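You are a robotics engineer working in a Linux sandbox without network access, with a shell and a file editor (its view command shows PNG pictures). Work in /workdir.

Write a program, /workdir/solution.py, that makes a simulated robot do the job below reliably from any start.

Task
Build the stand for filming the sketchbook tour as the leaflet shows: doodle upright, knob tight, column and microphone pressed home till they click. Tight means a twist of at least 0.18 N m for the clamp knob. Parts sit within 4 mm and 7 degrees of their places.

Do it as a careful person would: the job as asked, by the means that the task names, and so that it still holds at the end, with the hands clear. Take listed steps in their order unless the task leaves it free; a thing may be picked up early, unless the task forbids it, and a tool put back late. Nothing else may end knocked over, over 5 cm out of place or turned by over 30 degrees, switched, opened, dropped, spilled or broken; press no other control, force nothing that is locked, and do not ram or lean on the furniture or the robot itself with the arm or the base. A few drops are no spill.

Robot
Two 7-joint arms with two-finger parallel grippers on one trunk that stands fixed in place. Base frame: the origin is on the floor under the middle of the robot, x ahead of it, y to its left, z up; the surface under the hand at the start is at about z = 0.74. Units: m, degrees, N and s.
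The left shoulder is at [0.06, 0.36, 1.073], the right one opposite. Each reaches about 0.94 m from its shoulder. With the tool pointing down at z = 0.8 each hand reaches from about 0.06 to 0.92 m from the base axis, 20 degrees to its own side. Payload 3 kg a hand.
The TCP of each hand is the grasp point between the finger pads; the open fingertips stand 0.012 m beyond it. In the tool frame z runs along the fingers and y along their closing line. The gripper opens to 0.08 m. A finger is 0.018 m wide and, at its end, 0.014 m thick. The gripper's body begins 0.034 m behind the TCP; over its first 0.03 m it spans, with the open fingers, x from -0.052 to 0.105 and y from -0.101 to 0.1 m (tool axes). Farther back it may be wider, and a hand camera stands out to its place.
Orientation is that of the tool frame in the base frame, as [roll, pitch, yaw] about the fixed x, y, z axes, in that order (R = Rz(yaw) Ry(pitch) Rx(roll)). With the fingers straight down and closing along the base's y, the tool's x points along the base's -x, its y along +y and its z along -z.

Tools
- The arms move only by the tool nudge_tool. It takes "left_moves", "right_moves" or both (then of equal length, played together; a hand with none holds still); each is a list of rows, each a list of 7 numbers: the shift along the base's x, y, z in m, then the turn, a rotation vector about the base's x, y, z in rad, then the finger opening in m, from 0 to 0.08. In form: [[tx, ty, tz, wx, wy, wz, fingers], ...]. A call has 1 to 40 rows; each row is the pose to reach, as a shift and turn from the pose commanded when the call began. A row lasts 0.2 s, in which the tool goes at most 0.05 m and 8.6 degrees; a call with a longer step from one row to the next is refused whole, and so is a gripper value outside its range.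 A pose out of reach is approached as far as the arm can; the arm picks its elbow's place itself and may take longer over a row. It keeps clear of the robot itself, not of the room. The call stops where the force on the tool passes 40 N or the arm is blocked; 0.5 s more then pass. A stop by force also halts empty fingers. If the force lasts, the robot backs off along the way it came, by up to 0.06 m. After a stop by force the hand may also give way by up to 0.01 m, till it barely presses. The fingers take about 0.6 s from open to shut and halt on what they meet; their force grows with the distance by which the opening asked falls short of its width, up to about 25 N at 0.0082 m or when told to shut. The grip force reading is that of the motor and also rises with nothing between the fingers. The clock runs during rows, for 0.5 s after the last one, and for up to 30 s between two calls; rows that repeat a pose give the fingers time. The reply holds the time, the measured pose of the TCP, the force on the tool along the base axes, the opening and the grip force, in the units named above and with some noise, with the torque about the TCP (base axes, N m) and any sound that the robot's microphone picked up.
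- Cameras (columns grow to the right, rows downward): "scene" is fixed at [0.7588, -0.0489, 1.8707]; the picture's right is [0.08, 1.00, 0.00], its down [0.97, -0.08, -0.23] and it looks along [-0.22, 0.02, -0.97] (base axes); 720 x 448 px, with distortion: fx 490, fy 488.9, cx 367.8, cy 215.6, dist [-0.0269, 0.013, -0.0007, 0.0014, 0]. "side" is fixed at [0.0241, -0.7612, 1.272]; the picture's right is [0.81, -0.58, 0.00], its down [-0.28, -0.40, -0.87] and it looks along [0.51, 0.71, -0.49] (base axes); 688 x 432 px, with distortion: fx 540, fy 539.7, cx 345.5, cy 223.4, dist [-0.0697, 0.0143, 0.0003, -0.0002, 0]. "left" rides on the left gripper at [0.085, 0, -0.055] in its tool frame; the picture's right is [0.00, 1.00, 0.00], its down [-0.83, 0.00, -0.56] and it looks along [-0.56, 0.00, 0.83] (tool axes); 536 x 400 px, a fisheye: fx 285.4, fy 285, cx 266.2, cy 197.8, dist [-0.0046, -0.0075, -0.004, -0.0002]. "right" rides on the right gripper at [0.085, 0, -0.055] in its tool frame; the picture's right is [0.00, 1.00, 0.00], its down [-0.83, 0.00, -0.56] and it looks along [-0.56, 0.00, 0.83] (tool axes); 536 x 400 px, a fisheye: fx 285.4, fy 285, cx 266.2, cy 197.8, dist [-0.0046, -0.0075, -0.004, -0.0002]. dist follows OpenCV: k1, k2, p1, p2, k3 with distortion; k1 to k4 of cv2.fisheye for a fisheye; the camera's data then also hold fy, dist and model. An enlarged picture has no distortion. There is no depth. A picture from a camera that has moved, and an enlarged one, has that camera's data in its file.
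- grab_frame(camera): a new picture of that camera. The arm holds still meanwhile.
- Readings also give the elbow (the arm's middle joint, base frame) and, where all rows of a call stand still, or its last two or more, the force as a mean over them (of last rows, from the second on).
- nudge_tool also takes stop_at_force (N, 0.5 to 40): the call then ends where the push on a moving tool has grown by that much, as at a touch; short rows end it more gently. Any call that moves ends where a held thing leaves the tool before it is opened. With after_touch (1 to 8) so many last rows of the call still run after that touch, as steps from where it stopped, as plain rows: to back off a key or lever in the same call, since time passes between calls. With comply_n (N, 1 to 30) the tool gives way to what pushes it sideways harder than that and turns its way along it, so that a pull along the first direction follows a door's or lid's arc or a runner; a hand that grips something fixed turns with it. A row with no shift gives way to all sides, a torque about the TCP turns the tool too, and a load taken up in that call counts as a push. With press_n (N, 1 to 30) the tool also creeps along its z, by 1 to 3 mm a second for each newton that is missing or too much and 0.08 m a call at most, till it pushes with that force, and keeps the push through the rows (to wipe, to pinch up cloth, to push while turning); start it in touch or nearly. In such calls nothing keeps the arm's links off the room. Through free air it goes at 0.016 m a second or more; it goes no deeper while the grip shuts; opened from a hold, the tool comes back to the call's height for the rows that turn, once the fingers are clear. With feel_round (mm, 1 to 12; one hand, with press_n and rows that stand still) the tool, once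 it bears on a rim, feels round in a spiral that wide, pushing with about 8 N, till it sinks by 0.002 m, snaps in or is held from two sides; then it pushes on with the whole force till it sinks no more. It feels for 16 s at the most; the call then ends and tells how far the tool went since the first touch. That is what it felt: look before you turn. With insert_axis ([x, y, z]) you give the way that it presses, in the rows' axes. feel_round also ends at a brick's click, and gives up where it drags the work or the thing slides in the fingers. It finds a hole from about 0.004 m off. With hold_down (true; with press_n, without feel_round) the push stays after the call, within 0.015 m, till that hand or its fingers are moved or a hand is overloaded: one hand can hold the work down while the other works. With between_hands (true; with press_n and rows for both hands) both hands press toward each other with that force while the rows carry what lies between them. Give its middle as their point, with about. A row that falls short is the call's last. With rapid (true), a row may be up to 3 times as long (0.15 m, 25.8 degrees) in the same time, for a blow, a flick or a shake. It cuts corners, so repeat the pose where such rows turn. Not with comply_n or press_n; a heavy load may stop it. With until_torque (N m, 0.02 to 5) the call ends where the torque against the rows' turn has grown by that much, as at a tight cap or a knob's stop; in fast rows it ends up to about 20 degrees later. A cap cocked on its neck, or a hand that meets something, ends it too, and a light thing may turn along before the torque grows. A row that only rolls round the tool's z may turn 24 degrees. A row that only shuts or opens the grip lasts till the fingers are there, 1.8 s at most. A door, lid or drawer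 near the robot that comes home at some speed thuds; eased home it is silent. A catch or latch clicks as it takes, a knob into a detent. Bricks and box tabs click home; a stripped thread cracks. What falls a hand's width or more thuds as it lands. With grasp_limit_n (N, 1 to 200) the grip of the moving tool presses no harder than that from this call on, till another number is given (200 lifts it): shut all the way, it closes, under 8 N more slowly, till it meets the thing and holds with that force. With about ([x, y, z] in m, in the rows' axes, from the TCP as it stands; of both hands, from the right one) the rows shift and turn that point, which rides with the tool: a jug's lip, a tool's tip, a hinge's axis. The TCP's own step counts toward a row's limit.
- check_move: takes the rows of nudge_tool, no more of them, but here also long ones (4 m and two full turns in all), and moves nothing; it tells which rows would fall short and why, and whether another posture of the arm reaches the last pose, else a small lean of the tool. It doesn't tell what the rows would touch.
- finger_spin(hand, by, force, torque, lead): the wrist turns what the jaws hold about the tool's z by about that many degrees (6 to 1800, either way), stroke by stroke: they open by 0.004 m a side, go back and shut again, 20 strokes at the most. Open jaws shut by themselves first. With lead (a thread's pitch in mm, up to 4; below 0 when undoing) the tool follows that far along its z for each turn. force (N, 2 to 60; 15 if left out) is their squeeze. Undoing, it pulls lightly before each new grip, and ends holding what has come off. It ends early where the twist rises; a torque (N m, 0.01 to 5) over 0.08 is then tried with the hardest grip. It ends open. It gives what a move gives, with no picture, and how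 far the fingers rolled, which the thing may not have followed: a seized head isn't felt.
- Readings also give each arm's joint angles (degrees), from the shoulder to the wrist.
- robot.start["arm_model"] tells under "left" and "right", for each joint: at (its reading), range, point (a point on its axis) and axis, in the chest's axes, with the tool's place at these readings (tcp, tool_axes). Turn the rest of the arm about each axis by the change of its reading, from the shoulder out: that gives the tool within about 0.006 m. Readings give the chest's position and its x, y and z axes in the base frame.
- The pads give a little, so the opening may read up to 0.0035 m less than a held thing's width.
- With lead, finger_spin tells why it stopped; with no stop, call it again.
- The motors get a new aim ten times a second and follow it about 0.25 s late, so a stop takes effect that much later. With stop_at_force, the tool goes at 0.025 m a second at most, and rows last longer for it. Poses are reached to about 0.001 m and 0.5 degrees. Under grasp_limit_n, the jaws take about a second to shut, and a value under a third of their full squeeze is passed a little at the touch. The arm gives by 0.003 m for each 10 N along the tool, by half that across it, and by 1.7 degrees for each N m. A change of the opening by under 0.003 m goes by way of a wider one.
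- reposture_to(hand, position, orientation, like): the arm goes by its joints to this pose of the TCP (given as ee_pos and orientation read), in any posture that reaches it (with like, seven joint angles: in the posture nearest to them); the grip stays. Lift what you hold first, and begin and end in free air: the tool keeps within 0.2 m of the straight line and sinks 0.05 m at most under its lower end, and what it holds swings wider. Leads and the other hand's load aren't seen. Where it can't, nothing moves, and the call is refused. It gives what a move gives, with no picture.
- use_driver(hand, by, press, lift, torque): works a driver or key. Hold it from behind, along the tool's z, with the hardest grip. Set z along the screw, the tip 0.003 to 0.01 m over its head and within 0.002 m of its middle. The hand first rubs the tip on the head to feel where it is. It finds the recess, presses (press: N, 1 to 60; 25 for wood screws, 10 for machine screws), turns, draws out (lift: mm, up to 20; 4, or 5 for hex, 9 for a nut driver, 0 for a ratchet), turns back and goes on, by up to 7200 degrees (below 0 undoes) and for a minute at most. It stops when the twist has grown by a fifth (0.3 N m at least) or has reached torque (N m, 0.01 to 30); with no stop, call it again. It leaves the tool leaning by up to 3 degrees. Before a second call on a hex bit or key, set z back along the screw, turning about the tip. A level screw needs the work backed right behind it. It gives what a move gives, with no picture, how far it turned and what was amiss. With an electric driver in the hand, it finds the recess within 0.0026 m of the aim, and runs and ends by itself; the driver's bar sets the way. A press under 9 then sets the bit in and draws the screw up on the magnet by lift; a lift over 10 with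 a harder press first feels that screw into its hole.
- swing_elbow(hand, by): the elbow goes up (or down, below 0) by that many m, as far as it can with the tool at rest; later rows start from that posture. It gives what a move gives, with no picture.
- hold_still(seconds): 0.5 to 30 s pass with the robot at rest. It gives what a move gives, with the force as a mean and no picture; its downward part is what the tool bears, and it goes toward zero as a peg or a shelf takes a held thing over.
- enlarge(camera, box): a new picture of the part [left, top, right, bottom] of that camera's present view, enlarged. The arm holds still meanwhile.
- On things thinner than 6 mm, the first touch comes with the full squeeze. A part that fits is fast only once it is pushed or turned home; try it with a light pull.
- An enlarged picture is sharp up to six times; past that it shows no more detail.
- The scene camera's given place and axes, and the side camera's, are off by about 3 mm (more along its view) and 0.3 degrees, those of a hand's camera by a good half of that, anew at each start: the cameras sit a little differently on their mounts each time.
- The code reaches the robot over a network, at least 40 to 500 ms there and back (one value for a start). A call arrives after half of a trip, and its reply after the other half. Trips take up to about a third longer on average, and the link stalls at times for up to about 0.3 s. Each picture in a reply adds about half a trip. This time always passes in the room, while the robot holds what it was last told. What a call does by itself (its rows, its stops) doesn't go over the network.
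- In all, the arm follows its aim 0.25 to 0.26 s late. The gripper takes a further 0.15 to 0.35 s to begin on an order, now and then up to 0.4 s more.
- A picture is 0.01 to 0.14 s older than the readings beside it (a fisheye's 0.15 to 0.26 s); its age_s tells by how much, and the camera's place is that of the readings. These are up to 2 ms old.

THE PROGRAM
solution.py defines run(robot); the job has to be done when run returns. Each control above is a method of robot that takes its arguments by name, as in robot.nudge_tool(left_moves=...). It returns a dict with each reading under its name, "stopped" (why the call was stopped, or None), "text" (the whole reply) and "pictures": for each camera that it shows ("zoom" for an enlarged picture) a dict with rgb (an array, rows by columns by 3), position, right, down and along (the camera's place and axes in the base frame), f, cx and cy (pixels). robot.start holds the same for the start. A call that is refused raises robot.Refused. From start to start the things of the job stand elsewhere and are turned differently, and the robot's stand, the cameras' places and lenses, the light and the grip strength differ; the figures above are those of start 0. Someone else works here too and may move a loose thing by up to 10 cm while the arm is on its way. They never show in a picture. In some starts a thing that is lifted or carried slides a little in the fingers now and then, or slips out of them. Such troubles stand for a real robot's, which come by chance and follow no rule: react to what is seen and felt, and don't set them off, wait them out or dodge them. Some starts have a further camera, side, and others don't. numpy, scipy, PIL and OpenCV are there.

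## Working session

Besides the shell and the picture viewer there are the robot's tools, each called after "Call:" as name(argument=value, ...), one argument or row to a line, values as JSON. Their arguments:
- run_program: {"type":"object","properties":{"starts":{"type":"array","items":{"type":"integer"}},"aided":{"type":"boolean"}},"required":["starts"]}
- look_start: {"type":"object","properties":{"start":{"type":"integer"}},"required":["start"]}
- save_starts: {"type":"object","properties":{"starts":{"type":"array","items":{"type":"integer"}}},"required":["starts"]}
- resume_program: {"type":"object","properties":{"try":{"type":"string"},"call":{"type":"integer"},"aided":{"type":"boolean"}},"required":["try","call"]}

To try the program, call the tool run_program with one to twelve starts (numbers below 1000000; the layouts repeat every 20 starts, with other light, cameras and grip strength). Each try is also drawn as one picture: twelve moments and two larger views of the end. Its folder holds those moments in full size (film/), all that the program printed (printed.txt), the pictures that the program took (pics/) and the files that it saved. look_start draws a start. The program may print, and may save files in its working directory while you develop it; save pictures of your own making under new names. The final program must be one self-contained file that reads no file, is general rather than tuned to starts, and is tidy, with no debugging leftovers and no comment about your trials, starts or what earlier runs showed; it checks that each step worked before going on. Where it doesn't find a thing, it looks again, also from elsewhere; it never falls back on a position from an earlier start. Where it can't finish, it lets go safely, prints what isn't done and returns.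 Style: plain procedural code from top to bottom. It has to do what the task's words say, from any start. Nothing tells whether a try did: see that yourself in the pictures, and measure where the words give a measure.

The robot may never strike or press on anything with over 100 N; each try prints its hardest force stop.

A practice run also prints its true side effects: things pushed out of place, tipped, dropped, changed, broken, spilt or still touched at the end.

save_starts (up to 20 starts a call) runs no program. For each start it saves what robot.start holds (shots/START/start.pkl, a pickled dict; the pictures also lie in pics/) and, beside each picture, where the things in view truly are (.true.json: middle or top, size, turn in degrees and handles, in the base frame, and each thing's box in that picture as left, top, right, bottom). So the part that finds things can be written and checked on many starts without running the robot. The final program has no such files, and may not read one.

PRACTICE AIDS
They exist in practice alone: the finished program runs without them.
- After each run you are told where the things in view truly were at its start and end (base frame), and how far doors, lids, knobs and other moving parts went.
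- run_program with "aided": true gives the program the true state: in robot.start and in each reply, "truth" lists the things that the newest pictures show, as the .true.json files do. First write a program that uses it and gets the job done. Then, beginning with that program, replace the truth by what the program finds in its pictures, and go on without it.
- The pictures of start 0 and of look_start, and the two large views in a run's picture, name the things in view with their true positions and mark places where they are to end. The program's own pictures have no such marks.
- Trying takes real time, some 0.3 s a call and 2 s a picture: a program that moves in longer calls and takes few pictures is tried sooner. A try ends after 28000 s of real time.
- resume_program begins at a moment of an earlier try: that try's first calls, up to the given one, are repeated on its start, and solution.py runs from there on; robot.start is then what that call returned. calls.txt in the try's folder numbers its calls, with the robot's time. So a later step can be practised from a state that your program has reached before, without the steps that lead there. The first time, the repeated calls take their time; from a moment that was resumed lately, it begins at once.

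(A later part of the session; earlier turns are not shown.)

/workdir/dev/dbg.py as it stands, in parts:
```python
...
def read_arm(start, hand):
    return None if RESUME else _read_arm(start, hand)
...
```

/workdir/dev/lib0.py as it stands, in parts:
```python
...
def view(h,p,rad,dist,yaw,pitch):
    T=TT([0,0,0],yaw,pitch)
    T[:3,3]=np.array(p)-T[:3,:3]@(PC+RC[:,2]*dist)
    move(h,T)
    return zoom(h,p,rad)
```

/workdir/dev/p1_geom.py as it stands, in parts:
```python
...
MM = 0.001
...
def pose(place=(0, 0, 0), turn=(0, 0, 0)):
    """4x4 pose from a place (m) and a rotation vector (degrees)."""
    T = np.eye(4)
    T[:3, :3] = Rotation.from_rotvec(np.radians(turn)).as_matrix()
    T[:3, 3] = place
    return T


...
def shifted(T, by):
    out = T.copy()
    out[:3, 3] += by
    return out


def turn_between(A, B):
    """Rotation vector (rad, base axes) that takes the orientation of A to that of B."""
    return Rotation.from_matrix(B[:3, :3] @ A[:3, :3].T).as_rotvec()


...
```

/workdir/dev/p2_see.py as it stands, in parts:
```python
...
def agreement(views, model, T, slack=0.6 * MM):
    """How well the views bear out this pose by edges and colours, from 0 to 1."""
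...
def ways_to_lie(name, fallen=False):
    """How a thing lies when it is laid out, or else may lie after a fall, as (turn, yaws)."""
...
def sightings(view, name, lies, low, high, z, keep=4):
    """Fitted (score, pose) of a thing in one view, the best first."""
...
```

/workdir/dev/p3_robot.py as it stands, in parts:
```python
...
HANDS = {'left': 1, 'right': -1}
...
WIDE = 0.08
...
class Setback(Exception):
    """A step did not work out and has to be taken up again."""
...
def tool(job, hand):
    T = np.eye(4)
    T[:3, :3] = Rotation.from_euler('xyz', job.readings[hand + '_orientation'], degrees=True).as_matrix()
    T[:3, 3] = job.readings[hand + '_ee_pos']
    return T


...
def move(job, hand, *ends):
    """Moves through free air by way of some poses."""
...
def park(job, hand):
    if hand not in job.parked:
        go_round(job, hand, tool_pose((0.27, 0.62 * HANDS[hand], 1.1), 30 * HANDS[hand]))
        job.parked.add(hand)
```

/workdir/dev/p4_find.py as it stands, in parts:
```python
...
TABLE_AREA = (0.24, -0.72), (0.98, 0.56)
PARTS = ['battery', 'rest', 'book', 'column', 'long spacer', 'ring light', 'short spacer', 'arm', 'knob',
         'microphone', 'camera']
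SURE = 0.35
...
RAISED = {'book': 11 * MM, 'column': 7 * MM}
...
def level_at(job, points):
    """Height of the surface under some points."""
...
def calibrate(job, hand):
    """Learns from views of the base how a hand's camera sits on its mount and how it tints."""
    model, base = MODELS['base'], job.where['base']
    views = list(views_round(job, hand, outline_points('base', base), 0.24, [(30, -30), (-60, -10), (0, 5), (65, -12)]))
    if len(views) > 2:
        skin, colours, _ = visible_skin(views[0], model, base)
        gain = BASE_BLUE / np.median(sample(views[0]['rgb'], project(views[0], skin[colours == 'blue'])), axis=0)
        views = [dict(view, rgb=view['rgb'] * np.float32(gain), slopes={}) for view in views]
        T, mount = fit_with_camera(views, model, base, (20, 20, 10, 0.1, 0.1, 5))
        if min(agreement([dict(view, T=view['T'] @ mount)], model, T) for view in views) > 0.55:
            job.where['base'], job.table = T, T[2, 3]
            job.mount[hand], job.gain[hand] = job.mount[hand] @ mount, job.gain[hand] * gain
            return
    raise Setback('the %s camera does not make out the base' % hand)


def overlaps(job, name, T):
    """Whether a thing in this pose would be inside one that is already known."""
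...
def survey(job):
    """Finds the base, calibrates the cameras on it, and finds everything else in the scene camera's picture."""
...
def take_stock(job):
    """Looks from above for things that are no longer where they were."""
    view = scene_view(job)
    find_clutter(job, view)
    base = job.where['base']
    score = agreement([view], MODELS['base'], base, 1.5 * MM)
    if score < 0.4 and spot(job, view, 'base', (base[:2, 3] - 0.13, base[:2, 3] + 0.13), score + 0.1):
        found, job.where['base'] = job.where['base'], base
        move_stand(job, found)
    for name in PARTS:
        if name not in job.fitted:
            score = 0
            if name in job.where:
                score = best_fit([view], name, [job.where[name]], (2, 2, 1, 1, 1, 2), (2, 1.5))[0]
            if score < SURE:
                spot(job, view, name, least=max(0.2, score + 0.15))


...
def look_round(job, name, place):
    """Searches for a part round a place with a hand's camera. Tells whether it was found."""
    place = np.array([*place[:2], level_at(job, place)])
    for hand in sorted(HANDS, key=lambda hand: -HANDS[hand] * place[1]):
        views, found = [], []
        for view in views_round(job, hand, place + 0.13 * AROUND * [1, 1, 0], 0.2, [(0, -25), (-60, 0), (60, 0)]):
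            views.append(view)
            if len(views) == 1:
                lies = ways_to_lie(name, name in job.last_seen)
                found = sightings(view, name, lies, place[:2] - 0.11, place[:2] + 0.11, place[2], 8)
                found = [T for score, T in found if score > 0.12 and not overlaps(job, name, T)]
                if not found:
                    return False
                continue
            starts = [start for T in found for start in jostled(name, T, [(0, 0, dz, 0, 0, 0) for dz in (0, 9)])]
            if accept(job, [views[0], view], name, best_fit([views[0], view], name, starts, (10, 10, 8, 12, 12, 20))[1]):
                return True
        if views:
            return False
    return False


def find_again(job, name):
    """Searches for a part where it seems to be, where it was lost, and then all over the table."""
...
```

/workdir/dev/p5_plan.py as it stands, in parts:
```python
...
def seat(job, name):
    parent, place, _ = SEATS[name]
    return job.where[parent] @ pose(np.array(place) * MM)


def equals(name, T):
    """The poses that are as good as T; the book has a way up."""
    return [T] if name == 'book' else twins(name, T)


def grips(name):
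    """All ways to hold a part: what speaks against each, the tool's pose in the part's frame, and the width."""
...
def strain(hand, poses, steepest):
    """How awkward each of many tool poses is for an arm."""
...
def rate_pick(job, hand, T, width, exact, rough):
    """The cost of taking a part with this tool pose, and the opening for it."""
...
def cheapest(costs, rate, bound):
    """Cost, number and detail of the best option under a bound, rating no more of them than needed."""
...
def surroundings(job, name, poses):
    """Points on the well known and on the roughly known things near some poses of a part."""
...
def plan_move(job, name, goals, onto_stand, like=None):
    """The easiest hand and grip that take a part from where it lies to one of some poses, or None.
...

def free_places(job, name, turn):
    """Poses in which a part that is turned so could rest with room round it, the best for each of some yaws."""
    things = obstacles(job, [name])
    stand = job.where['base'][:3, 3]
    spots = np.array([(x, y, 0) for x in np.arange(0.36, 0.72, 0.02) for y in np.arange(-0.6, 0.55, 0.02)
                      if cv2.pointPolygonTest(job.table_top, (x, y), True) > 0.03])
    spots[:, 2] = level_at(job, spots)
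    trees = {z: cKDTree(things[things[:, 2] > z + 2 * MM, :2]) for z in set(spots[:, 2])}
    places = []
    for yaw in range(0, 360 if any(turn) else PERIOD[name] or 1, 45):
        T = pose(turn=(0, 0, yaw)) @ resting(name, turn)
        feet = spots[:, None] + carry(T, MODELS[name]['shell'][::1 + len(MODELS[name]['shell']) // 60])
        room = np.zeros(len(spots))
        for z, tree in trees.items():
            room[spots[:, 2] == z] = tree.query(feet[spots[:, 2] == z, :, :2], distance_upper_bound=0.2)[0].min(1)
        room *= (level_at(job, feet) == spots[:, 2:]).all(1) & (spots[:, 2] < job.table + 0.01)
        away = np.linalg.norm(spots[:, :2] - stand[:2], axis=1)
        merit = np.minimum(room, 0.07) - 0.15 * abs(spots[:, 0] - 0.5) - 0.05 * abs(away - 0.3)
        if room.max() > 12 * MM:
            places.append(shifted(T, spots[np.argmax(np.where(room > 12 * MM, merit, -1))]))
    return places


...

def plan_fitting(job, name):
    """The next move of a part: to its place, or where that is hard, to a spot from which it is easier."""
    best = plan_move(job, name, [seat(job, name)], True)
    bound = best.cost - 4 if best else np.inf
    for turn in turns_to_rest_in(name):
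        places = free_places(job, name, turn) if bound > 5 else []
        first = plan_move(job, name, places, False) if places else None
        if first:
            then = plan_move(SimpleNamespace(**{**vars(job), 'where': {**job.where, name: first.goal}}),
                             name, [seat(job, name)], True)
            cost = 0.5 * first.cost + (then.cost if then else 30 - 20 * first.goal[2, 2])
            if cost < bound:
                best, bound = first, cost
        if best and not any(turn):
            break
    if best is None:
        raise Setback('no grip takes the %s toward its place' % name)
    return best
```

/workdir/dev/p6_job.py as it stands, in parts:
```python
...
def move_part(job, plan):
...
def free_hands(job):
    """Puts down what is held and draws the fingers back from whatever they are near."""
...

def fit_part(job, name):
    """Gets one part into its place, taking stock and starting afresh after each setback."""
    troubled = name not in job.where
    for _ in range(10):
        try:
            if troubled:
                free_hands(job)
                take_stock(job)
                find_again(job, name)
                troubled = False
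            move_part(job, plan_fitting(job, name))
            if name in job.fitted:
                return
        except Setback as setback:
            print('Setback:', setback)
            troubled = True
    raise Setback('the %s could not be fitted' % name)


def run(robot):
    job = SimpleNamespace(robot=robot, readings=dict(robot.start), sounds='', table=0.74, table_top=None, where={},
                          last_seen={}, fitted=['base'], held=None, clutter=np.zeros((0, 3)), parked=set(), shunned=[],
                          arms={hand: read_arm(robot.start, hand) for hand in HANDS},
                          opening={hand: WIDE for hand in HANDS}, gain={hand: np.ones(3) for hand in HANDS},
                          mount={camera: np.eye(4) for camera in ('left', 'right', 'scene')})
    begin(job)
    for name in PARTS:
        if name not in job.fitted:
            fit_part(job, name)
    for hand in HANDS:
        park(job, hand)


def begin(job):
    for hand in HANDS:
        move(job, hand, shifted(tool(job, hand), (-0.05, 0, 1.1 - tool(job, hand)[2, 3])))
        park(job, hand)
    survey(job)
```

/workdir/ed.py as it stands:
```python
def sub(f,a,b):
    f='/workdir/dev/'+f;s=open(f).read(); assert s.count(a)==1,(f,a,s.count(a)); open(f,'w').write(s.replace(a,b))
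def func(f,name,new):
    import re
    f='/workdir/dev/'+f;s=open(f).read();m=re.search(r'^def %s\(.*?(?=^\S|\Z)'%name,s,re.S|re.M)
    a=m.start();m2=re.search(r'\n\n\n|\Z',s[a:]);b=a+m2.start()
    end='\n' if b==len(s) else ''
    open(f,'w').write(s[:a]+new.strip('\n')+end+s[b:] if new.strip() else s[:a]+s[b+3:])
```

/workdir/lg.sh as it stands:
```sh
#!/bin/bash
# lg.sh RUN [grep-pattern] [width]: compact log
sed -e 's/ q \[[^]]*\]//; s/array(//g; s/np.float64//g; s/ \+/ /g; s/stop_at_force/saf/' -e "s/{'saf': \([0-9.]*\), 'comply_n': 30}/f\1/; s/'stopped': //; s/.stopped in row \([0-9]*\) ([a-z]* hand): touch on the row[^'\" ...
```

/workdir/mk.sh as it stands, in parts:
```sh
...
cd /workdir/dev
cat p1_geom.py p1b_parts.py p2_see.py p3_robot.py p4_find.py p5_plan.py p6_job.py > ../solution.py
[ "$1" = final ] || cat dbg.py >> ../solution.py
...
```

```bash
cd /workdir && python3 - <<'EOF'
from ed import *
sub('p1_geom.py','''def turn_between(''','''def levelled(T):
    return pose(T[:3, 3], (0, 0, np.degrees(np.arctan2(T[1, 0], T[0, 0]))))


def turn_between(''')
sub('p4_find.py',"(20, 20, 10, 0.1, 0.1, 5))\n        if min(agreement([dict(view, T=view['T'] @ mount)], model, T) for view in views) > 0.55:",
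"(20, 20, 10, 0.01, 0.01, 5))\n        scores = [agreement([dict(view, T=view['T'] @ mount)], model, T) for view in views]\n        if min(scores) > SURE and np.mean(scores) > 0.55:")
func('p4_find.py','spot','''
def spot(job, view, name, area=TABLE_AREA, least=0.2, fallen=False):
    """Looks for a thing in the scene camera's view and notes where it seems to be. Tells whether it was seen."""
    level = job.table + (2 * MM + RAISED.get(name, 0) if name in PARTS else 0)
    for score, T in sightings(view, name, ways_to_lie(name, fallen), *area, level, 7):
        if score > least and not (name in PARTS and overlaps(job, name, T)):
            job.where[name] = T if name in PARTS else levelled(T)
            return True
    return False
''')
sub('p4_find.py',"spot(job, view, name, least=max(0.2, score + 0.15))","spot(job, view, name, least=max(0.2, score + 0.15), fallen=True)")
sub('p4_find.py','''                lies = ways_to_lie(name, name in job.last_seen)
                found = sightings(view, name, lies, place''','''                found = sightings(view, name, ways_to_lie(name, True), place''')
sub('p5_plan.py','''def plan_fitting(job, name):''','''def imagined(job, where, fitted=()):
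    """A copy of the job in which some parts are elsewhere."""
    return SimpleNamespace(**{**vars(job), 'where': {**job.where, **where}, 'fitted': [*job.fitted, *fitted]})


def pick_cost(job, name):
    """How hard it is to take a part at all, up to a limit."""
    start = job.where[name]
    exact, rough = surroundings(job, name, [start])
    costs, holds, widths = grips(name)
    picks = np.array(equals(name, start)) @ holds[:, None]
    found = 12
    for hand in HANDS:
        def rate(k):
            hold, twin = divmod(k, picks.shape[1])
            return rate_pick(job, hand, picks[hold, twin], widths[hold], exact, rough)
        found = min(found, cheapest((costs[:, None] + strain(hand, picks, 92)).ravel(), rate, found)[0])
    return found


def plan_clearing(job):
    """A move that takes a part out of the way before the growing stand keeps the hands from it, or None."""
    later = job
    for name in PARTS:
        if name in job.fitted:
            continue
        if name in job.where and name not in job.cleared and pick_cost(later, name) > pick_cost(job, name) + 4:
            places = free_places(imagined(later, job.where), name, (0, 0, 0), 0.2)
            plan = plan_move(job, name, places, False) if places else None
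            if plan:
                job.cleared.append(name)
                return plan
        later = imagined(later, {name: seat(later, name)}, [name])
    return None


def plan_fitting(job, name):''')
sub('p5_plan.py','''            then = plan_move(SimpleNamespace(**{**vars(job), 'where': {**job.where, name: first.goal}}),
                             name, [seat(job, name)], True)
''','''            then = plan_move(imagined(job, {name: first.goal}), name, [seat(job, name)], True)
''')
sub('p5_plan.py',"places = free_places(imagined(later, job.where), name, (0, 0, 0), 0.2)","places = free_places(job, name, (0, 0, 0), 0.22)")
sub('p5_plan.py',"def free_places(job, name, turn):","def free_places(job, name, turn, apart=0.0):")
sub('p5_plan.py','''    """Poses in which a part that is turned so could rest with room round it, the best for each of some yaws."""''','''    """Poses, so far apart from the stand, in which a part that is turned so has room: the best for each of some yaws."""''')
sub('p5_plan.py','''        room *= (level_at(job, feet) == spots[:, 2:]).all(1) & (spots[:, 2] < job.table + 0.01)
        away = np.linalg.norm(spots[:, :2] - stand[:2], axis=1)
''','''        away = np.linalg.norm(spots[:, :2] - stand[:2], axis=1)
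        room *= (level_at(job, feet) == spots[:, 2:]).all(1) & (spots[:, 2] < job.table + 0.01) & (away > apart)
''')
s=open('dev/p6_job.py').read()
s=s[:s.index('def fit_part')]+'''def fit_part(job, name):
    """Gets one part into its place, taking stock and starting afresh after each setback."""
    doubtful = None if name in job.where else name
    for _ in range(12):
        moving = doubtful or name
        try:
            if doubtful:
                free_hands(job)
                take_stock(job)
                find_again(job, doubtful)
                doubtful, moving = None, name
            plan = (plan_clearing(job) if name == 'column' else None) or plan_fitting(job, name)
            moving = plan.name
            move_part(job, plan)
        except Setback as setback:
            print('Setback:', setback)
            doubtful = moving
        if name in job.fitted:
            return
    raise Setback('the %s could not be fitted' % name)


# ---------------------------------------------------------------- the job

def begin(job):
    """Takes both hands out of the scene camera's way and finds the things."""
    for hand in HANDS:
        move(job, hand, shifted(tool(job, hand), (-0.05, 0, 1.1 - tool(job, hand)[2, 3])))
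        park(job, hand)
    for _ in range(4):
        try:
            return survey(job)
        except Setback as setback:
            print('Setback:', setback)
    raise Setback('the things on the table are not to be made out')


def withdraw(job):
    """Sets down whatever is held and takes both hands clear."""
    for _ in range(3):
        try:
            free_hands(job)
            for hand in HANDS:
                park(job, hand)
            return
        except Setback as setback:
            print('Setback:', setback)


def run(robot):
    job = SimpleNamespace(robot=robot, readings=dict(robot.start), sounds='', table=0.74, table_top=None, where={},
                          last_seen={}, fitted=['base'], cleared=[], held=None, clutter=np.zeros((0, 3)), parked=set(),
                          shunned=[], arms={hand: read_arm(robot.start, hand) for hand in HANDS},
                          opening={hand: WIDE for hand in HANDS}, gain={hand: np.ones(3) for hand in HANDS},
                          mount={camera: np.eye(4) for camera in ('left', 'right', 'scene')})
    try:
        begin(job)
        for name in PARTS:
            if name not in job.fitted:
                fit_part(job, name)
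    except Setback as setback:
        print('Giving up:', setback)
    withdraw(job)
    missing = [name for name in PARTS if name not in job.fitted]
    print('Not fitted: ' + ', '.join(missing) if missing else 'The stand is built.')
'''
open('dev/p6_job.py','w').write(s)
EOF
cat dev/t_plan.py; ./mk.sh
```

```text
exec(open('/workdir/dev/off.py').read())
for f in ('p3_robot','p4_find','p5_plan'): exec(open(f'/workdir/dev/{f}.py').read())
np.set_printoptions(suppress=True,precision=1,linewidth=200)
def mkjob(s):
    st=pickle.load(open(f'/workdir/shots/{s}/start.pkl','rb'))
    job=SimpleNamespace(arms={h:read_arm(st,h) for h in HANDS},readings=st,table=0.74,fitted=['base'],held=None,clutter=np.zeros((0,3)),shunned=[])
    job.where={n:true_pose(s,n,MODELS) for n in MODELS if true_pose(s,n,MODELS) is not None}
    job.table_top=cv2.convexHull(np.float32(np.concatenate([carry(T,MODELS[n]['shell']) for n,T in job.where.items() if n!='leaflet'])[:,:2]))
    if 'leaflet' in job.where: job.where['leaflet']=job.where['leaflet']@pose(MODELS['leaflet']['middle']*[1,1,0])
    else: job.where['leaflet']=job.where['base']@pose((0.27,0,0))
    return job
if __name__=='__main__':
  for s in map(int,sys.argv[1:]):
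    job=mkjob(s);o=[]
    for n in PARTS:
        for _ in range(3):
            t=time.time()
            try: p=plan_fitting(job,n) if n in job.where else None
            except Setback: p=None
            if not p or p.cost>3.5 or time.time()-t>3 or not p.onto_stand or p.fall or _: o.append('%s:'%n[:5]+('%s%s %.1f z%.0f,x%.0f ln%.0f f%.0f'%('' if p.onto_stand else 'ASIDE ',p.hand[0],p.cost,inverse(p.grip)[2,3]/MM,inverse(p.grip)[0,3]/MM,lean_of(p.pick),p.fall/MM) if p else 'NONE' if n in job.where else '?')+' %.0fs'%(time.time()-t))
            if not p or p.onto_stand: break
            job.where[n]=p.goal
        job.where[n]=seat(job,n);job.fitted.append(n)
    print(s,' | '.join(o),flush=True)
1986 ../solution.py
```

```bash
cd /workdir && python3 - <<'EOF'
s=open('dev/t_plan.py').read()
s=s.replace("shunned=[])","shunned=[],cleared=[])")
s=s.replace("    for n in PARTS:\n","""    for n in PARTS:
        while n=='column':
            t=time.time();p=plan_clearing(job);o.append('CLEAR %s %.0fs'%(p and (p.name,round(p.cost,1)),time.time()-t))
            if not p: break
            job.where[p.name]=p.goal
""")
open('dev/t_plan.py','w').write(s)
EOF
(OMP_NUM_THREADS=1 nice python3 dev/t_plan.py 10 $(seq 0 9) $(seq 11 19) > /tmp/plan.txt 2>&1 &) ; sleep 1
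```

```text
(no output)
```

Call:
run_program(
  starts=[21,24,22],
  aided=true,
)

```text
start 21: the program ran to its end; ended at 311 s after 133 calls; force stops 0; side effects: none; picture: runs/014_start21/film.png
truly, at the start (base frame, m): long spacer middle [0.675, -0.445, 0.77], turned -154.0 degrees; ring light middle [0.473, 0.23, 0.757], turned -94.0 degrees; short spacer middle [0.667, -0.53, 0.758], turned 96.0 degrees; camera arm middle [0.676, -0.294, 0.751], turned 5.0 degrees; small camera middle [0.372, -0.179, 0.758], turned 120.0 degrees; battery pack middle [0.368, -0.063, 0.75], turned 46.0 degrees; book rest middle [0.478, -0.365, 0.756], turned -90.0 degrees; open doodle book middle [0.383, -0.475, 0.758], turned -90.0 degrees; square column middle [0.616, 0.17, 0.763], turned -110.0 degrees; clamp knob middle [0.527, -0.5, 0.755], turned 132.0 degrees; microphone middle [0.439, -0.227, 0.761], turned 22.0 degrees; filming stand base middle [0.56, -0.1, 0.762], turned -90.0 degrees; filming stand leaflet middle [0.843, -0.074, 0.873], turned -89.0 degrees; stand parts board middle [0.505, 0.17, 0.749], turned -94.0 degrees; stand parts board middle [0.483, -0.405, 0.747], turned -90.0 degrees
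truly, at the end (base frame, m): long spacer middle [0.675, -0.445, 0.77], turned -154.0 degrees; ring light middle [0.473, 0.23, 0.757], turned -94.0 degrees; short spacer middle [0.667, -0.53, 0.758], turned 96.0 degrees; camera arm middle [0.676, -0.294, 0.751], turned 5.0 degrees; small camera middle [0.372, -0.179, 0.758], turned 120.0 degrees; battery pack middle [0.616, -0.161, 0.766], turned -90.0 degrees; book rest middle [0.531, -0.099, 0.766], turned -90.0 degrees; open doodle book middle [0.531, -0.099, 0.776], turned -90.0 degrees; square column middle [0.616, 0.17, 0.763], turned -110.0 degrees; clamp knob middle [0.527, -0.5, 0.755], turned 132.0 degrees; microphone middle [0.439, -0.227, 0.761], turned 22.0 degrees; stand parts board middle [0.505, 0.17, 0.749], turned -94.0 degrees
Setback: no grip takes the column toward its place
Setback: there is no clear way for the right arm
Setback: there is no clear way for the right arm
Setback: there is no clear way for the right arm
Setback: there is no clear way for the right arm
Setback: there is no clear way for the right arm
Setback: there is no clear way for the right arm
Setback: there is no clear way for the right arm
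Setback: there is no clear way for the right arm
Setback: there is no clear way for the right arm
Setback: there is no clear way for the right arm
Setback: there is no clear way for the right arm
Giving up: the column could not be fitted
Setback: there is no clear way for the right arm
Setback: there is no clear way for the right arm
Setback: there is no clear way for the right arm
Not fitted: column, long spacer, ring light, short spacer, arm, knob, microphone, camera

start 24: the program ran to its end; ended at 1307 s after 416 calls; force stops 0; side effects: none; picture: runs/014_start24/film.png
truly, at the start (base frame, m): long spacer middle [0.416, -0.263, 0.776], turned 30.0 degrees; ring light middle [0.48, 0.315, 0.757], turned -93.0 degrees; short spacer middle [0.558, -0.381, 0.763], turned -167.0 degrees; camera arm middle [0.527, -0.266, 0.757], turned 14.0 degrees; small camera middle [0.725, 0.281, 0.758], turned 68.0 degrees; battery pack middle [0.371, 0.015, 0.75], turned -124.0 degrees; book rest middle [0.439, -0.475, 0.75], turned -21.0 degrees; open doodle book middle [0.41, -0.345, 0.758], turned -90.0 degrees; square column middle [0.624, 0.257, 0.763], turned -109.0 degrees; clamp knob middle [0.338, -0.152, 0.749], turned 79.0 degrees; microphone middle [0.632, -0.247, 0.767], turned 28.0 degrees; stand parts board middle [0.51, -0.275, 0.747], turned -90.0 degrees; filming stand base middle [0.56, 0.0, 0.762], turned -90.0 degrees; yellow t-shirt middle [0.711, -0.578, 0.777], its own corners (two of the hem, then the upper outer ends) [[0.63, -0.534, 0.742], [0.798, -0.509, 0.752], [0.776, -0.564, 0.741], [0.676, -0.579, 0.741]], the middle of its top edge [0.798, -0.639, 0.746], 19% lying open; filming stand leaflet middle [0.824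, -0.05, 0.873], turned -88.0 degrees; stand parts board middle [0.514, 0.256, 0.749], turned -93.0 degrees
truly, at the end (base frame, m): long spacer middle [0.396, -0.227, 0.759], turned 29.0 degrees; ring light middle [0.48, 0.315, 0.757], turned -93.0 degrees; short spacer middle [0.558, -0.381, 0.763], turned -167.0 degrees; camera arm middle [0.527, -0.266, 0.757], turned 14.0 degrees; small camera middle [0.725, 0.281, 0.758], turned 68.0 degrees; battery pack middle [0.615, -0.064, 0.766], turned 89.0 degrees; book rest middle [0.53, 0.0, 0.766], turned 90.0 degrees; open doodle book middle [0.53, 0.0, 0.776], turned -91.0 degrees; square column middle [0.63, -0.002, 0.847], turned -91.0 degrees; clamp knob middle [0.338, -0.152, 0.749], turned 79.0 degrees; microphone middle [0.632, -0.247, 0.767], turned 28.0 degrees
Setback: the long spacer is not where it was
Setback: no grip takes the long spacer toward its place
Setback: no grip takes the long spacer toward its place
Setback: no grip takes the long spacer toward its place
Setback: no grip takes the long spacer toward its place
Setback: no grip takes the long spacer toward its place
Setback: no grip takes the long spacer toward its place
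Setback: no grip takes the long spacer toward its place
Setback: no grip takes the long spacer toward its place
Setback: no grip takes the long spacer toward its place
Setback: no grip takes the long spacer toward its place
Setback: no grip takes the long spacer toward its place
Setback: no grip takes the long spacer toward its place
Giving up: the long spacer could not be fitted
Not fitted: long spacer, ring light, short spacer, arm, knob, microphone, camera

start 22: the program ran to its end; ended at 1019 s after 396 calls; force stops 0; side effects: none; picture: runs/014_start22/film.png
truly, at the start (base frame, m): long spacer middle [0.505, -0.01, 0.77], turned 115.0 degrees; ring light middle [0.59, 0.377, 0.757], turned -87.0 degrees; short spacer middle [0.783, -0.1, 0.758], turned 87.0 degrees; camera arm middle [0.724, -0.315, 0.757], turned 108.0 degrees; small camera middle [0.609, 0.273, 0.765], turned -179.0 degrees; battery pack middle [0.499, 0.125, 0.75], turned -32.0 degrees; book rest middle [0.585, -0.179, 0.756], turned 111.0 degrees; open doodle book middle [0.51, -0.295, 0.758], turned -90.0 degrees; square column middle [0.739, 0.333, 0.763], turned -102.0 degrees; clamp knob middle [0.478, -0.404, 0.749], turned -28.0 degrees; microphone middle [0.809, -0.219, 0.761], turned 151.0 degrees; stand parts board middle [0.61, -0.225, 0.747], turned -90.0 degrees; stand parts board middle [0.629, 0.321, 0.749], turned -87.0 degrees; filming stand base middle [0.66, 0.05, 0.762], turned -90.0 degrees; filming stand leaflet middle [0.924, 0.031, 0.873], turned -91.0 degrees
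truly, at the end (base frame, m): long spacer middle [0.73, 0.047, 0.818], turned 90.0 degrees; ring light middle [0.661, 0.047, 0.859], turned -90.0 degrees; short spacer middle [0.73, 0.047, 0.888], turned 180.0 degrees; camera arm middle [0.674, 0.047, 0.916], turned -90.0 degrees; small camera middle [0.631, 0.047, 0.917], turned -90.0 degrees; battery pack middle [0.715, -0.014, 0.766], turned 90.0 degrees; book rest middle [0.63, 0.046, 0.766], turned 90.0 degrees; open doodle book middle [0.63, 0.046, 0.776], turned -90.0 degrees; square column middle [0.73, 0.047, 0.847], turned -90.0 degrees; clamp knob middle [0.73, 0.047, 0.936], turned -45.0 degrees; microphone middle [0.682, 0.047, 0.936], turned 147.0 degrees
Setback: the book does not sit in its place
Setback: the long spacer is not where it was
The stand is built.
```

```bash
cd /workdir; for r in $(ls runs | tail -3); do echo "## $r"; ./lg.sh $r 'SETBACK|^TRUE|^cpu|Error' 420; done; cat /tmp/plan.txt
```

```text
## 014_start21
TRUE base [0.56, -0.1, 0.762] -90.0 batt [0.8 1.1 -0.5] -90.0
TRUE base [0.56, -0.1, 0.762] -90.0 rest [0. 1. 1.4] -90.0
TRUE base [0.56, -0.1, 0.762] -90.0 book [1. 1. 1.1] -90.0
SETBACK no grip takes the column toward its place
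SETBACK there is no clear way for the right arm
SETBACK there is no clear way for the right arm
SETBACK there is no clear way for the right arm
SETBACK there is no clear way for the right arm
SETBACK there is no clear way for the right arm
SETBACK there is no clear way for the right arm
SETBACK there is no clear way for the right arm
SETBACK there is no clear way for the right arm
SETBACK there is no clear way for the right arm
SETBACK there is no clear way for the right arm
SETBACK there is no clear way for the right arm
SETBACK the column could not be fitted
SETBACK there is no clear way for the right arm
SETBACK there is no clear way for the right arm
SETBACK there is no clear way for the right arm
cpu 253
## 014_start22
TRUE base [0.66, 0.05, 0.762] -90.0 batt [-0.2 0.1 -0.5] 90.0
TRUE base [0.66, 0.05, 0.762] -90.0 rest [0. 1. 1.4] 90.0
SETBACK the book does not sit in its place
TRUE base [0.659, 0.048, 0.762] -90.0 book [0. -2. 1.1] -90.0
SETBACK the long spacer is not where it was
TRUE base [0.659, 0.048, 0.762] -89.0 colu [-0.7 -0.2 -0.2] -90.0
TRUE base [0.66, 0.047, 0.762] -90.0 colu [-0.7 0. -0.2] -90.0; long [-0.7 1. 0.2] 90.0
TRUE base [0.66, 0.047, 0.762] -90.0 colu [-0.7 0. -0.2] -90.0; ring [-1.2 0. -1.8] -90.0
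TRUE base [0.66, 0.047, 0.762] -90.0 colu [-0.7 0. -0.2] -90.0; shor [-0.7 0. 0.7] 180.0
TRUE base [0.66, 0.047, 0.762] -90.0 colu [-0.7 0. -0.2] -90.0; arm [-0.5 1. -2.8] -90.0
TRUE base [0.66, 0.047, 0.762] -90.0 colu [-0.7 0. -0.2] -90.0; knob [-0.8 0. 0.2] -45.0
TRUE base [0.66, 0.047, 0.762] -90.0 colu [-0.7 0. -0.2] -90.0; micr [-0.7 0. 0.2] 147.0
TRUE base [0.66, 0.047, 0.762] -90.0 batt [-0.2 1.1 -0.5] 90.0; rest [0. -1. 1.4] 90.0; book [0. -1. 1.1] -90.0; colu [-0.7 0. -0.2] -90.0; long [-0.7 0. 0.2] 90.0; ring [-1.2 0. 0.2] -90.0; shor [-0.7 0. 0.7] 180.0; arm [-0.5 0. 0.2] -90.0; knob [-0.8 0. 0.2] -45.0; micr [-0.7 0. 0.2] 147.0; came [0.6 0. -0.1] -90.0
cpu 217
## 014_start24
TRUE base [0.56, -0.001, 0.762] -90.0 batt [-0.2 -0.9 -0.5] 89.0
TRUE base [0.56, -0.001, 0.762] -90.0 rest [0. 1. 1.4] 90.0
TRUE base [0.56, -0.001, 0.762] -90.0 book [0. 1. 1.1] -91.0
SETBACK the long spacer is not where it was
TRUE base [0.56, -0.001, 0.762] -90.0 colu [-0.7 -1. -0.2] -91.0
SETBACK no grip takes the long spacer toward its place
SETBACK no grip takes the long spacer toward its place
SETBACK no grip takes the long spacer toward its place
SETBACK no grip takes the long spacer toward its place
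SETBACK no grip takes the long spacer toward its place
SETBACK no grip takes the long spacer toward its place
SETBACK no grip takes the long spacer toward its place
SETBACK no grip takes the long spacer toward its place
SETBACK no grip takes the long spacer toward its place
SETBACK no grip takes the long spacer toward its place
SETBACK no grip takes the long spacer toward its place
SETBACK no grip takes the long spacer toward its place
SETBACK the long spacer could not be fitted
cpu 1815
10 CLEAR ('microphone', np.float64(0.5)) 20s | CLEAR None 4s | colum:l 5.8 z92,x0 ln30 f0 0s | long :r 7.3 z61,x0 ln45 f0 0s | short:l 2.8 z30,x0 ln0 f8 1s | arm:r 4.4 z14,x-50 ln0 f0 0s
0 book:r 3.7 z6,x-0 ln0 f0 1s | CLEAR None 4s | colum:ASIDE l 7.5 z58,x0 ln15 f0 70s | colum:r 8.8 z77,x-0 ln30 f0 8s | long :r 7.9 z61,x-6 ln45 f0 0s | ring :l 5.4 z16,x-41 ln15 f0 0s | short:l 2.2 z30,x0 ln0 f8 0s | arm:r 6.9 z14,x-100 ln0 f0 1s
1 CLEAR None 5s | colum:l 6.1 z92,x0 ln30 f0 1s | long :r 7.8 z61,x0 ln45 f0 1s | ring :r 4.0 z16,x-41 ln15 f0 0s | short:r 2.2 z30,x0 ln0 f8 0s | arm:r 5.4 z14,x-100 ln0 f0 1s
2 CLEAR None 6s | colum:l 8.1 z77,x0 ln30 f0 3s | long :l 8.0 z61,x-6 ln45 f0 1s | ring :l 5.7 z16,x-69 ln8 f0 1s | short:r 3.9 z30,x0 ln0 f8 1s
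3 CLEAR None 8s | colum:l 6.5 z91,x0 ln30 f0 0s | long :ASIDE l 2.9 z50,x-0 ln8 f0 35s | long :r 8.0 z61,x-6 ln45 f0 1s | ring :l 5.0 z16,x-41 ln15 f0 0s | short:r 2.9 z30,x0 ln0 f8 1s | arm:r 5.4 z14,x-51 ln8 f0 1s | knob:r 7.4 z17,x0 ln7 f0 1s
4 CLEAR None 17s | colum:l 5.9 z91,x0 ln30 f0 0s | long :r 7.6 z61,x-6 ln45 f0 1s | ring :r 4.4 z14,x-100 ln0 f0 0s | short:r 2.1 z30,x0 ln0 f8 0s | arm:l 4.4 z16,x-47 ln15 f0 2s
5 CLEAR None 11s | colum:l 6.2 z91,x0 ln30 f0 0s | long :ASIDE r 1.2 z50,x0 ln0 f0 9s | long :r 7.8 z61,x-6 ln45 f0 0s | ring :l 4.9 z16,x-41 ln15 f0 0s | short:r 2.5 z30,x0 ln0 f8 0s
6 CLEAR None 1s | colum:l 5.9 z92,x0 ln30 f0 0s | long :r 7.6 z61,x-6 ln45 f0 0s | ring :r 4.2 z16,x-41 ln15 f0 0s | short:r 2.6 z30,x0 ln0 f8 0s
7 CLEAR None 2s | colum:l 6.9 z92,x0 ln30 f0 0s | long :r 8.0 z61,x-6 ln45 f0 0s | ring :l 3.8 z16,x-41 ln15 f0 0s | short:r 2.3 z30,x0 ln0 f8 0s
8 CLEAR None 11s | colum:r 8.4 z91,x-3 ln15 f0 5s | long :r 7.5 z61,x-6 ln45 f0 0s | ring :l 3.7 z16,x-41 ln15 f0 0s | short:r 2.0 z30,x0 ln0 f8 0s | knob:ASIDE r 8.5 z17,x1 ln30 f0 3s | knob:r 0.5 z15,x0 ln0 f0 0s
9 CLEAR None 1s | colum:l 6.7 z91,x0 ln30 f0 0s | long :r 7.9 z61,x-6 ln45 f0 0s | ring :l 4.8 z16,x-41 ln15 f0 0s | short:r 2.4 z30,x0 ln0 f8 0s
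11 batte:l 4.8 z21,x0 ln0 f0 3s | CLEAR None 7s | colum:l 7.0 z77,x0 ln30 f0 1s | long :r 7.8 z61,x-6 ln45 f0 0s | ring :r 4.2 z16,x-41 ln15 f0 0s | short:r 2.2 z30,x0 ln0 f8 0s
12 CLEAR None 6s | colum:l 6.5 z91,x0 ln30 f0 0s | long :r 8.2 z61,x-6 ln45 f0 0s | ring :l 4.6 z16,x-41 ln15 f0 0s | short:l 2.5 z30,x0 ln0 f8 0s
13 CLEAR None 15s | colum:l 6.0 z92,x0 ln30 f0 0s | long :l 7.8 z61,x-6 ln45 f0 1s | ring :l 5.0 z14,x-100 ln0 f0 0s | short:r 2.7 z30,x0 ln0 f8 0s
14 rest:r 4.0 z18,x0 ln0 f0 2s | CLEAR None 9s | colum:l 6.0 z92,x0 ln30 f0 0s | long :r 7.6 z61,x-6 ln45 f0 0s | ring :l 4.1 z16,x-41 ln15 f0 0s | short:r 2.0 z30,x0 ln0 f8 0s
15 book:r 4.8 z10,x0 ln0 f0 2s | CLEAR None 3s | colum:l 6.4 z92,x0 ln30 f0 0s | long :r 8.0 z61,x-6 ln45 f0 0s | ring :l 5.1 z14,x-100 ln0 f0 0s | short:r 2.7 z30,x0 ln0 f8 0s
16 rest:r 7.7 z16,x0 ln15 f0 2s | CLEAR None 5s | colum:l 10.3 z107,x0 ln15 f0 14s | long :r 8.7 z61,x-6 ln45 f0 0s | ring :l 4.7 z16,x-41 ln15 f0 0s | short:r 2.5 z30,x0 ln0 f8 0s
17 CLEAR None 2s | colum:l 6.7 z107,x0 ln30 f0 0s | long :l 7.8 z61,x-6 ln45 f0 0s | ring :l 4.6 z16,x-41 ln15 f0 0s | short:r 2.8 z30,x0 ln0 f8 0s | arm:ASIDE r 8.2 z16,x-26 ln7 f0 5s | arm:r 1.4 z14,x-50 ln0 f0 0s
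18 CLEAR None 6s | colum:l 6.1 z92,x0 ln30 f0 0s | long :l 8.8 z61,x-6 ln45 f0 0s | ring :l 5.1 z14,x-100 ln0 f0 0s | short:r 3.1 z30,x0 ln0 f8 0s
19 batte:r 4.2 z21,x-15 ln15 f0 5s | CLEAR None 19s | colum:l 5.9 z92,x0 ln30 f0 0s | long :r 7.4 z61,x0 ln45 f0 0s | ring :r 3.7 z16,x-41 ln15 f0 0s | short:r 1.8 z30,x0 ln0 f8 0s | knob:ASIDE r 3.7 z17,x2 ln30 f0 13s | knob:r 0.2 z15,x0 ln0 f0 0s
```

```bash
cd /workdir; echo '## 21'; ./lg.sh 014_start21 . 200 | grep -E 'sight|survey|plan col|=====' | head -24; ./lg.sh 014_start21 . 200 | awk '/===== column/{c=1} c' | head -8; echo '## 24'; ./lg.sh 014_start24 . 200 | awk '/===== column/{c=1} c' | grep -v take_stock | head -22
```

```text
## 21
sight base scene [('0.81', [0.554, -0.103, 0.761], 1.0), ('0.24', [0.553, -0.096, 0.767], 1.0)]
sight leaflet scene [('0.69', [0.817, -0.077, 0.877], 1.0), ('0.46', [0.821, -0.167, 0.871], 1.0)]
sight leaflet scene [('0.70', [0.823, -0.074, 0.879], 1.0), ('0.46', [0.737, -0.092, 0.867], 1.0)]
sight left board scene [('0.77', [0.505, 0.171, 0.748], 1.0), ('0.51', [0.468, 0.172, 0.757], 1.0)]
sight right board scene [('0.80', [0.482, -0.407, 0.744], 1.0), ('0.58', [0.44, -0.408, 0.739], 1.0)]
sight battery scene [('0.91', [0.368, -0.063, 0.754], 1.0), ('0.31', [0.358, -0.056, 0.753], 1.0)]
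sight rest scene [('0.61', [0.478, -0.366, 0.754], 1.0), ('0.31', [0.478, -0.343, 0.755], 1.0)]
sight book scene [('0.70', [0.382, -0.477, 0.758], 1.0), ('0.26', [0.614, -0.172, 0.759], 1.0)]
sight column scene [('0.68', [0.317, 0.209, 0.764], 0.0), ('0.67', [0.317, 0.181, 0.764], 0.0)]
sight ring light scene [('0.64', [0.471, 0.231, 0.754], 1.0), ('0.39', [0.436, 0.266, 0.754], 1.0)]
sight short spacer scene [('0.63', [0.667, -0.531, 0.761], 1.0), ('0.33', [0.669, -0.53, 0.761], 1.0)]
sight arm scene [('0.62', [0.676, -0.293, 0.755], 1.0), ('0.26', [0.683, -0.381, 0.755], 1.0)]
sight knob scene [('0.54', [0.527, -0.503, 0.752], 1.0), ('0.06', [0.84, -0.257, 0.752], 1.0)]
sight microphone scene [('0.67', [0.439, -0.227, 0.764], 1.0), ('0.32', [0.751, -0.589, 0.765], 1.0)]
sight camera scene [('0.76', [0.371, -0.18, 0.761], 1.0), ('0.22', [0.361, -0.178, 0.762], 1.0)]
sight long spacer scene [('0.65', [0.666, -0.231, 0.773], 1.0), ('0.57', [0.675, -0.445, 0.774], 1.0)]
survey {'left': [0.2, 1.9, -3.0], 'right': [0.6, -0.2, -0.5], 'scene': [-5.0, 4.5, -3.1]} {'left': [1.17, 1.09, 1.01]), 'right': [1.39, 1.36, 1.29])} cpu 75
===== battery at call 41 cpu 75
===== rest at call 65 cpu 77
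===== book at call 86 cpu 85
===== column at call 110 cpu 89
plan column ('right', 'stand', 'cost 6.8', 'tcp', [0. , -2.6, 91.5]), 'pick', [92., -29., 8.]), 'place', [90., 60., 0.]), 'fall', (0.0))
plan column None
plan column None
===== column at call 110 cpu 89
plan column ('right', 'stand', 'cost 6.8', 'tcp', [0. , -2.6, 91.5]), 'pick', [92., -29., 8.]), 'place', [90., 60., 0.]), 'fall', (0.0))
 #112 t244.1 r 23 [551.1 -91.7 915.2 -45. 10.7 10.5] F [-0.3, -0.4, 0.8] o 0.0799 
 #115 t249.2 r 17 [552.2 -108.3 914.9 45. -10.7 10.7] F [-0.5, -0.1, 0.1] o 0.0799 
fit measure_stand base v [113, 116] x1 score 0.74 moved [0.1 0.22 0.01] [0. -0. -0.] err [-0.4 0.3 1.5]
 #118 t254.5 r 15 [250.2 264.5 874.3 92. -28.8 7.6] F [0.7, -0.3, 0.0] o 0.0799 
fit recognise column v [119] x4 score 0.48 moved [5.49 3.27 -20.84] [1.7 11.7 1.37] err [-293.7 42.4 -20.2]
fit recognise column v [119] x8 score 0.29 moved [4.19 -0.21 -1.75] [6.22 -16.07 2.14] err [-295. 45. -1.]
## 24
===== column at call 114 cpu 87
plan long spacer ('right', 'ASIDE', 'cost 1.6', 'tcp', [0., 0., 59.]), 'pick', [90., 1., -0.]), 'place', [45., 0., -0.]), 'fall', (0.0))
 #116 t253.6 r 5 [553.9 2.5 911. 89.7 0.7 -0.] F [-0.3, -0.7, 0.3] o 0.08 
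fit recognise long spacer v [117] x4 score 0.40 moved [-6.08 -6.41 -5.4] [0.21 0.36 0.24] err [233.8 224.7 7.2]
fit recognise long spacer v [117] x8 score 0.31 moved [-3.43 -9.66 -2.25] [-13.12 -15.47 -2.14] err [236.5 221.4 16.3]
plan long spacer ('right', 'ASIDE', 'cost 2.4', 'tcp', [0., 0., 63.]), 'pick', [90., 1., 0.]), 'place', [45., 0., -0.]), 'fall', (0.0))
 #119 t258.5 r 5 [631.1 -2.6 875.1 89.7 0.7 -0.] F [0.5, -0.3, -1.0] o 0.04 
fit recognise long spacer v [117, 120] x4 score 0.32 moved [-3.68 -1.79 5.91] [3.49 0.24 -0.8] err [230.2 222.9 13.1]
fit recognise long spacer v [117, 120] x8 score 0.32 moved [-3.65 -1.67 2.89] [0.24 0.65 -0.71] err [230.2 223. 16.]
SETBACK the long spacer is not where it was
 #121 t264.0 r 17 f8 [630.9 -3.4 934.6 89.7 0.7 -0.] F [0.1, 0.1, -0.6] o 0.04 
 #123 t269.0 r 21 [270.4 -622.6 1101.7 -29.9 0.2 -0.1] F [-0.6, -0.5, -0.6] o 0.04 
sight long spacer scene [('0.59', [0.634, 0.002, 0.771], 1.0), ('0.37', [0.739, 0.018, 0.755], 0.0)]
 #134 t290.2 l 21 [626.5 9.5 855.2 -50.1 -0.2 0.1] F [-0.6, -0.1, -0.1] o 0.08 
 #137 t294.6 l 17 [624.7 -1.8 858.6 50.3 -0. -0.] F [0.3, -0.4, -0.1] o 0.08 
fit recognise long spacer v [135, 138] x4 score 0.31 moved [-1.51 -4.44 -8.94] [-1.68 -3.79 -1.76] err [236.1 224.7 3.3]
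fit recognise long spacer v [135, 138] x8 score 0.24 moved [-4.74 5.42 -6.82] [17.2 -5.14 6.1] err [233.2 234.5 11.4]
 #140 t299.1 l 12 [655.1 2. 866.3 -0.3 0.4 25.1] F [-0.5, 0.9, 0.4] o 0.08 
sight long spacer 141 [('0.50', [0.629, -0.005, 0.783], 1.0), ('0.38', [0.731, 0.018, 0.765], -0.0)]
 #143 t322.2 l 14 [620.2 24.8 862.3 -60. -0.1 0.] F [1.2, -0.4, 0.6] o 0.08 
fit look_round long spacer v [141, 144] x12 score 0.43 moved [106.18 22.76 -21.08] [-13.3 123. 123.87] err [339.5 244.8 2.5]
 #146 t328.2 l 20 [620.7 -22.1 866.4 60. -0.3 -0.1] F [-0.4, -0.4, 0.6] o 0.08 
```

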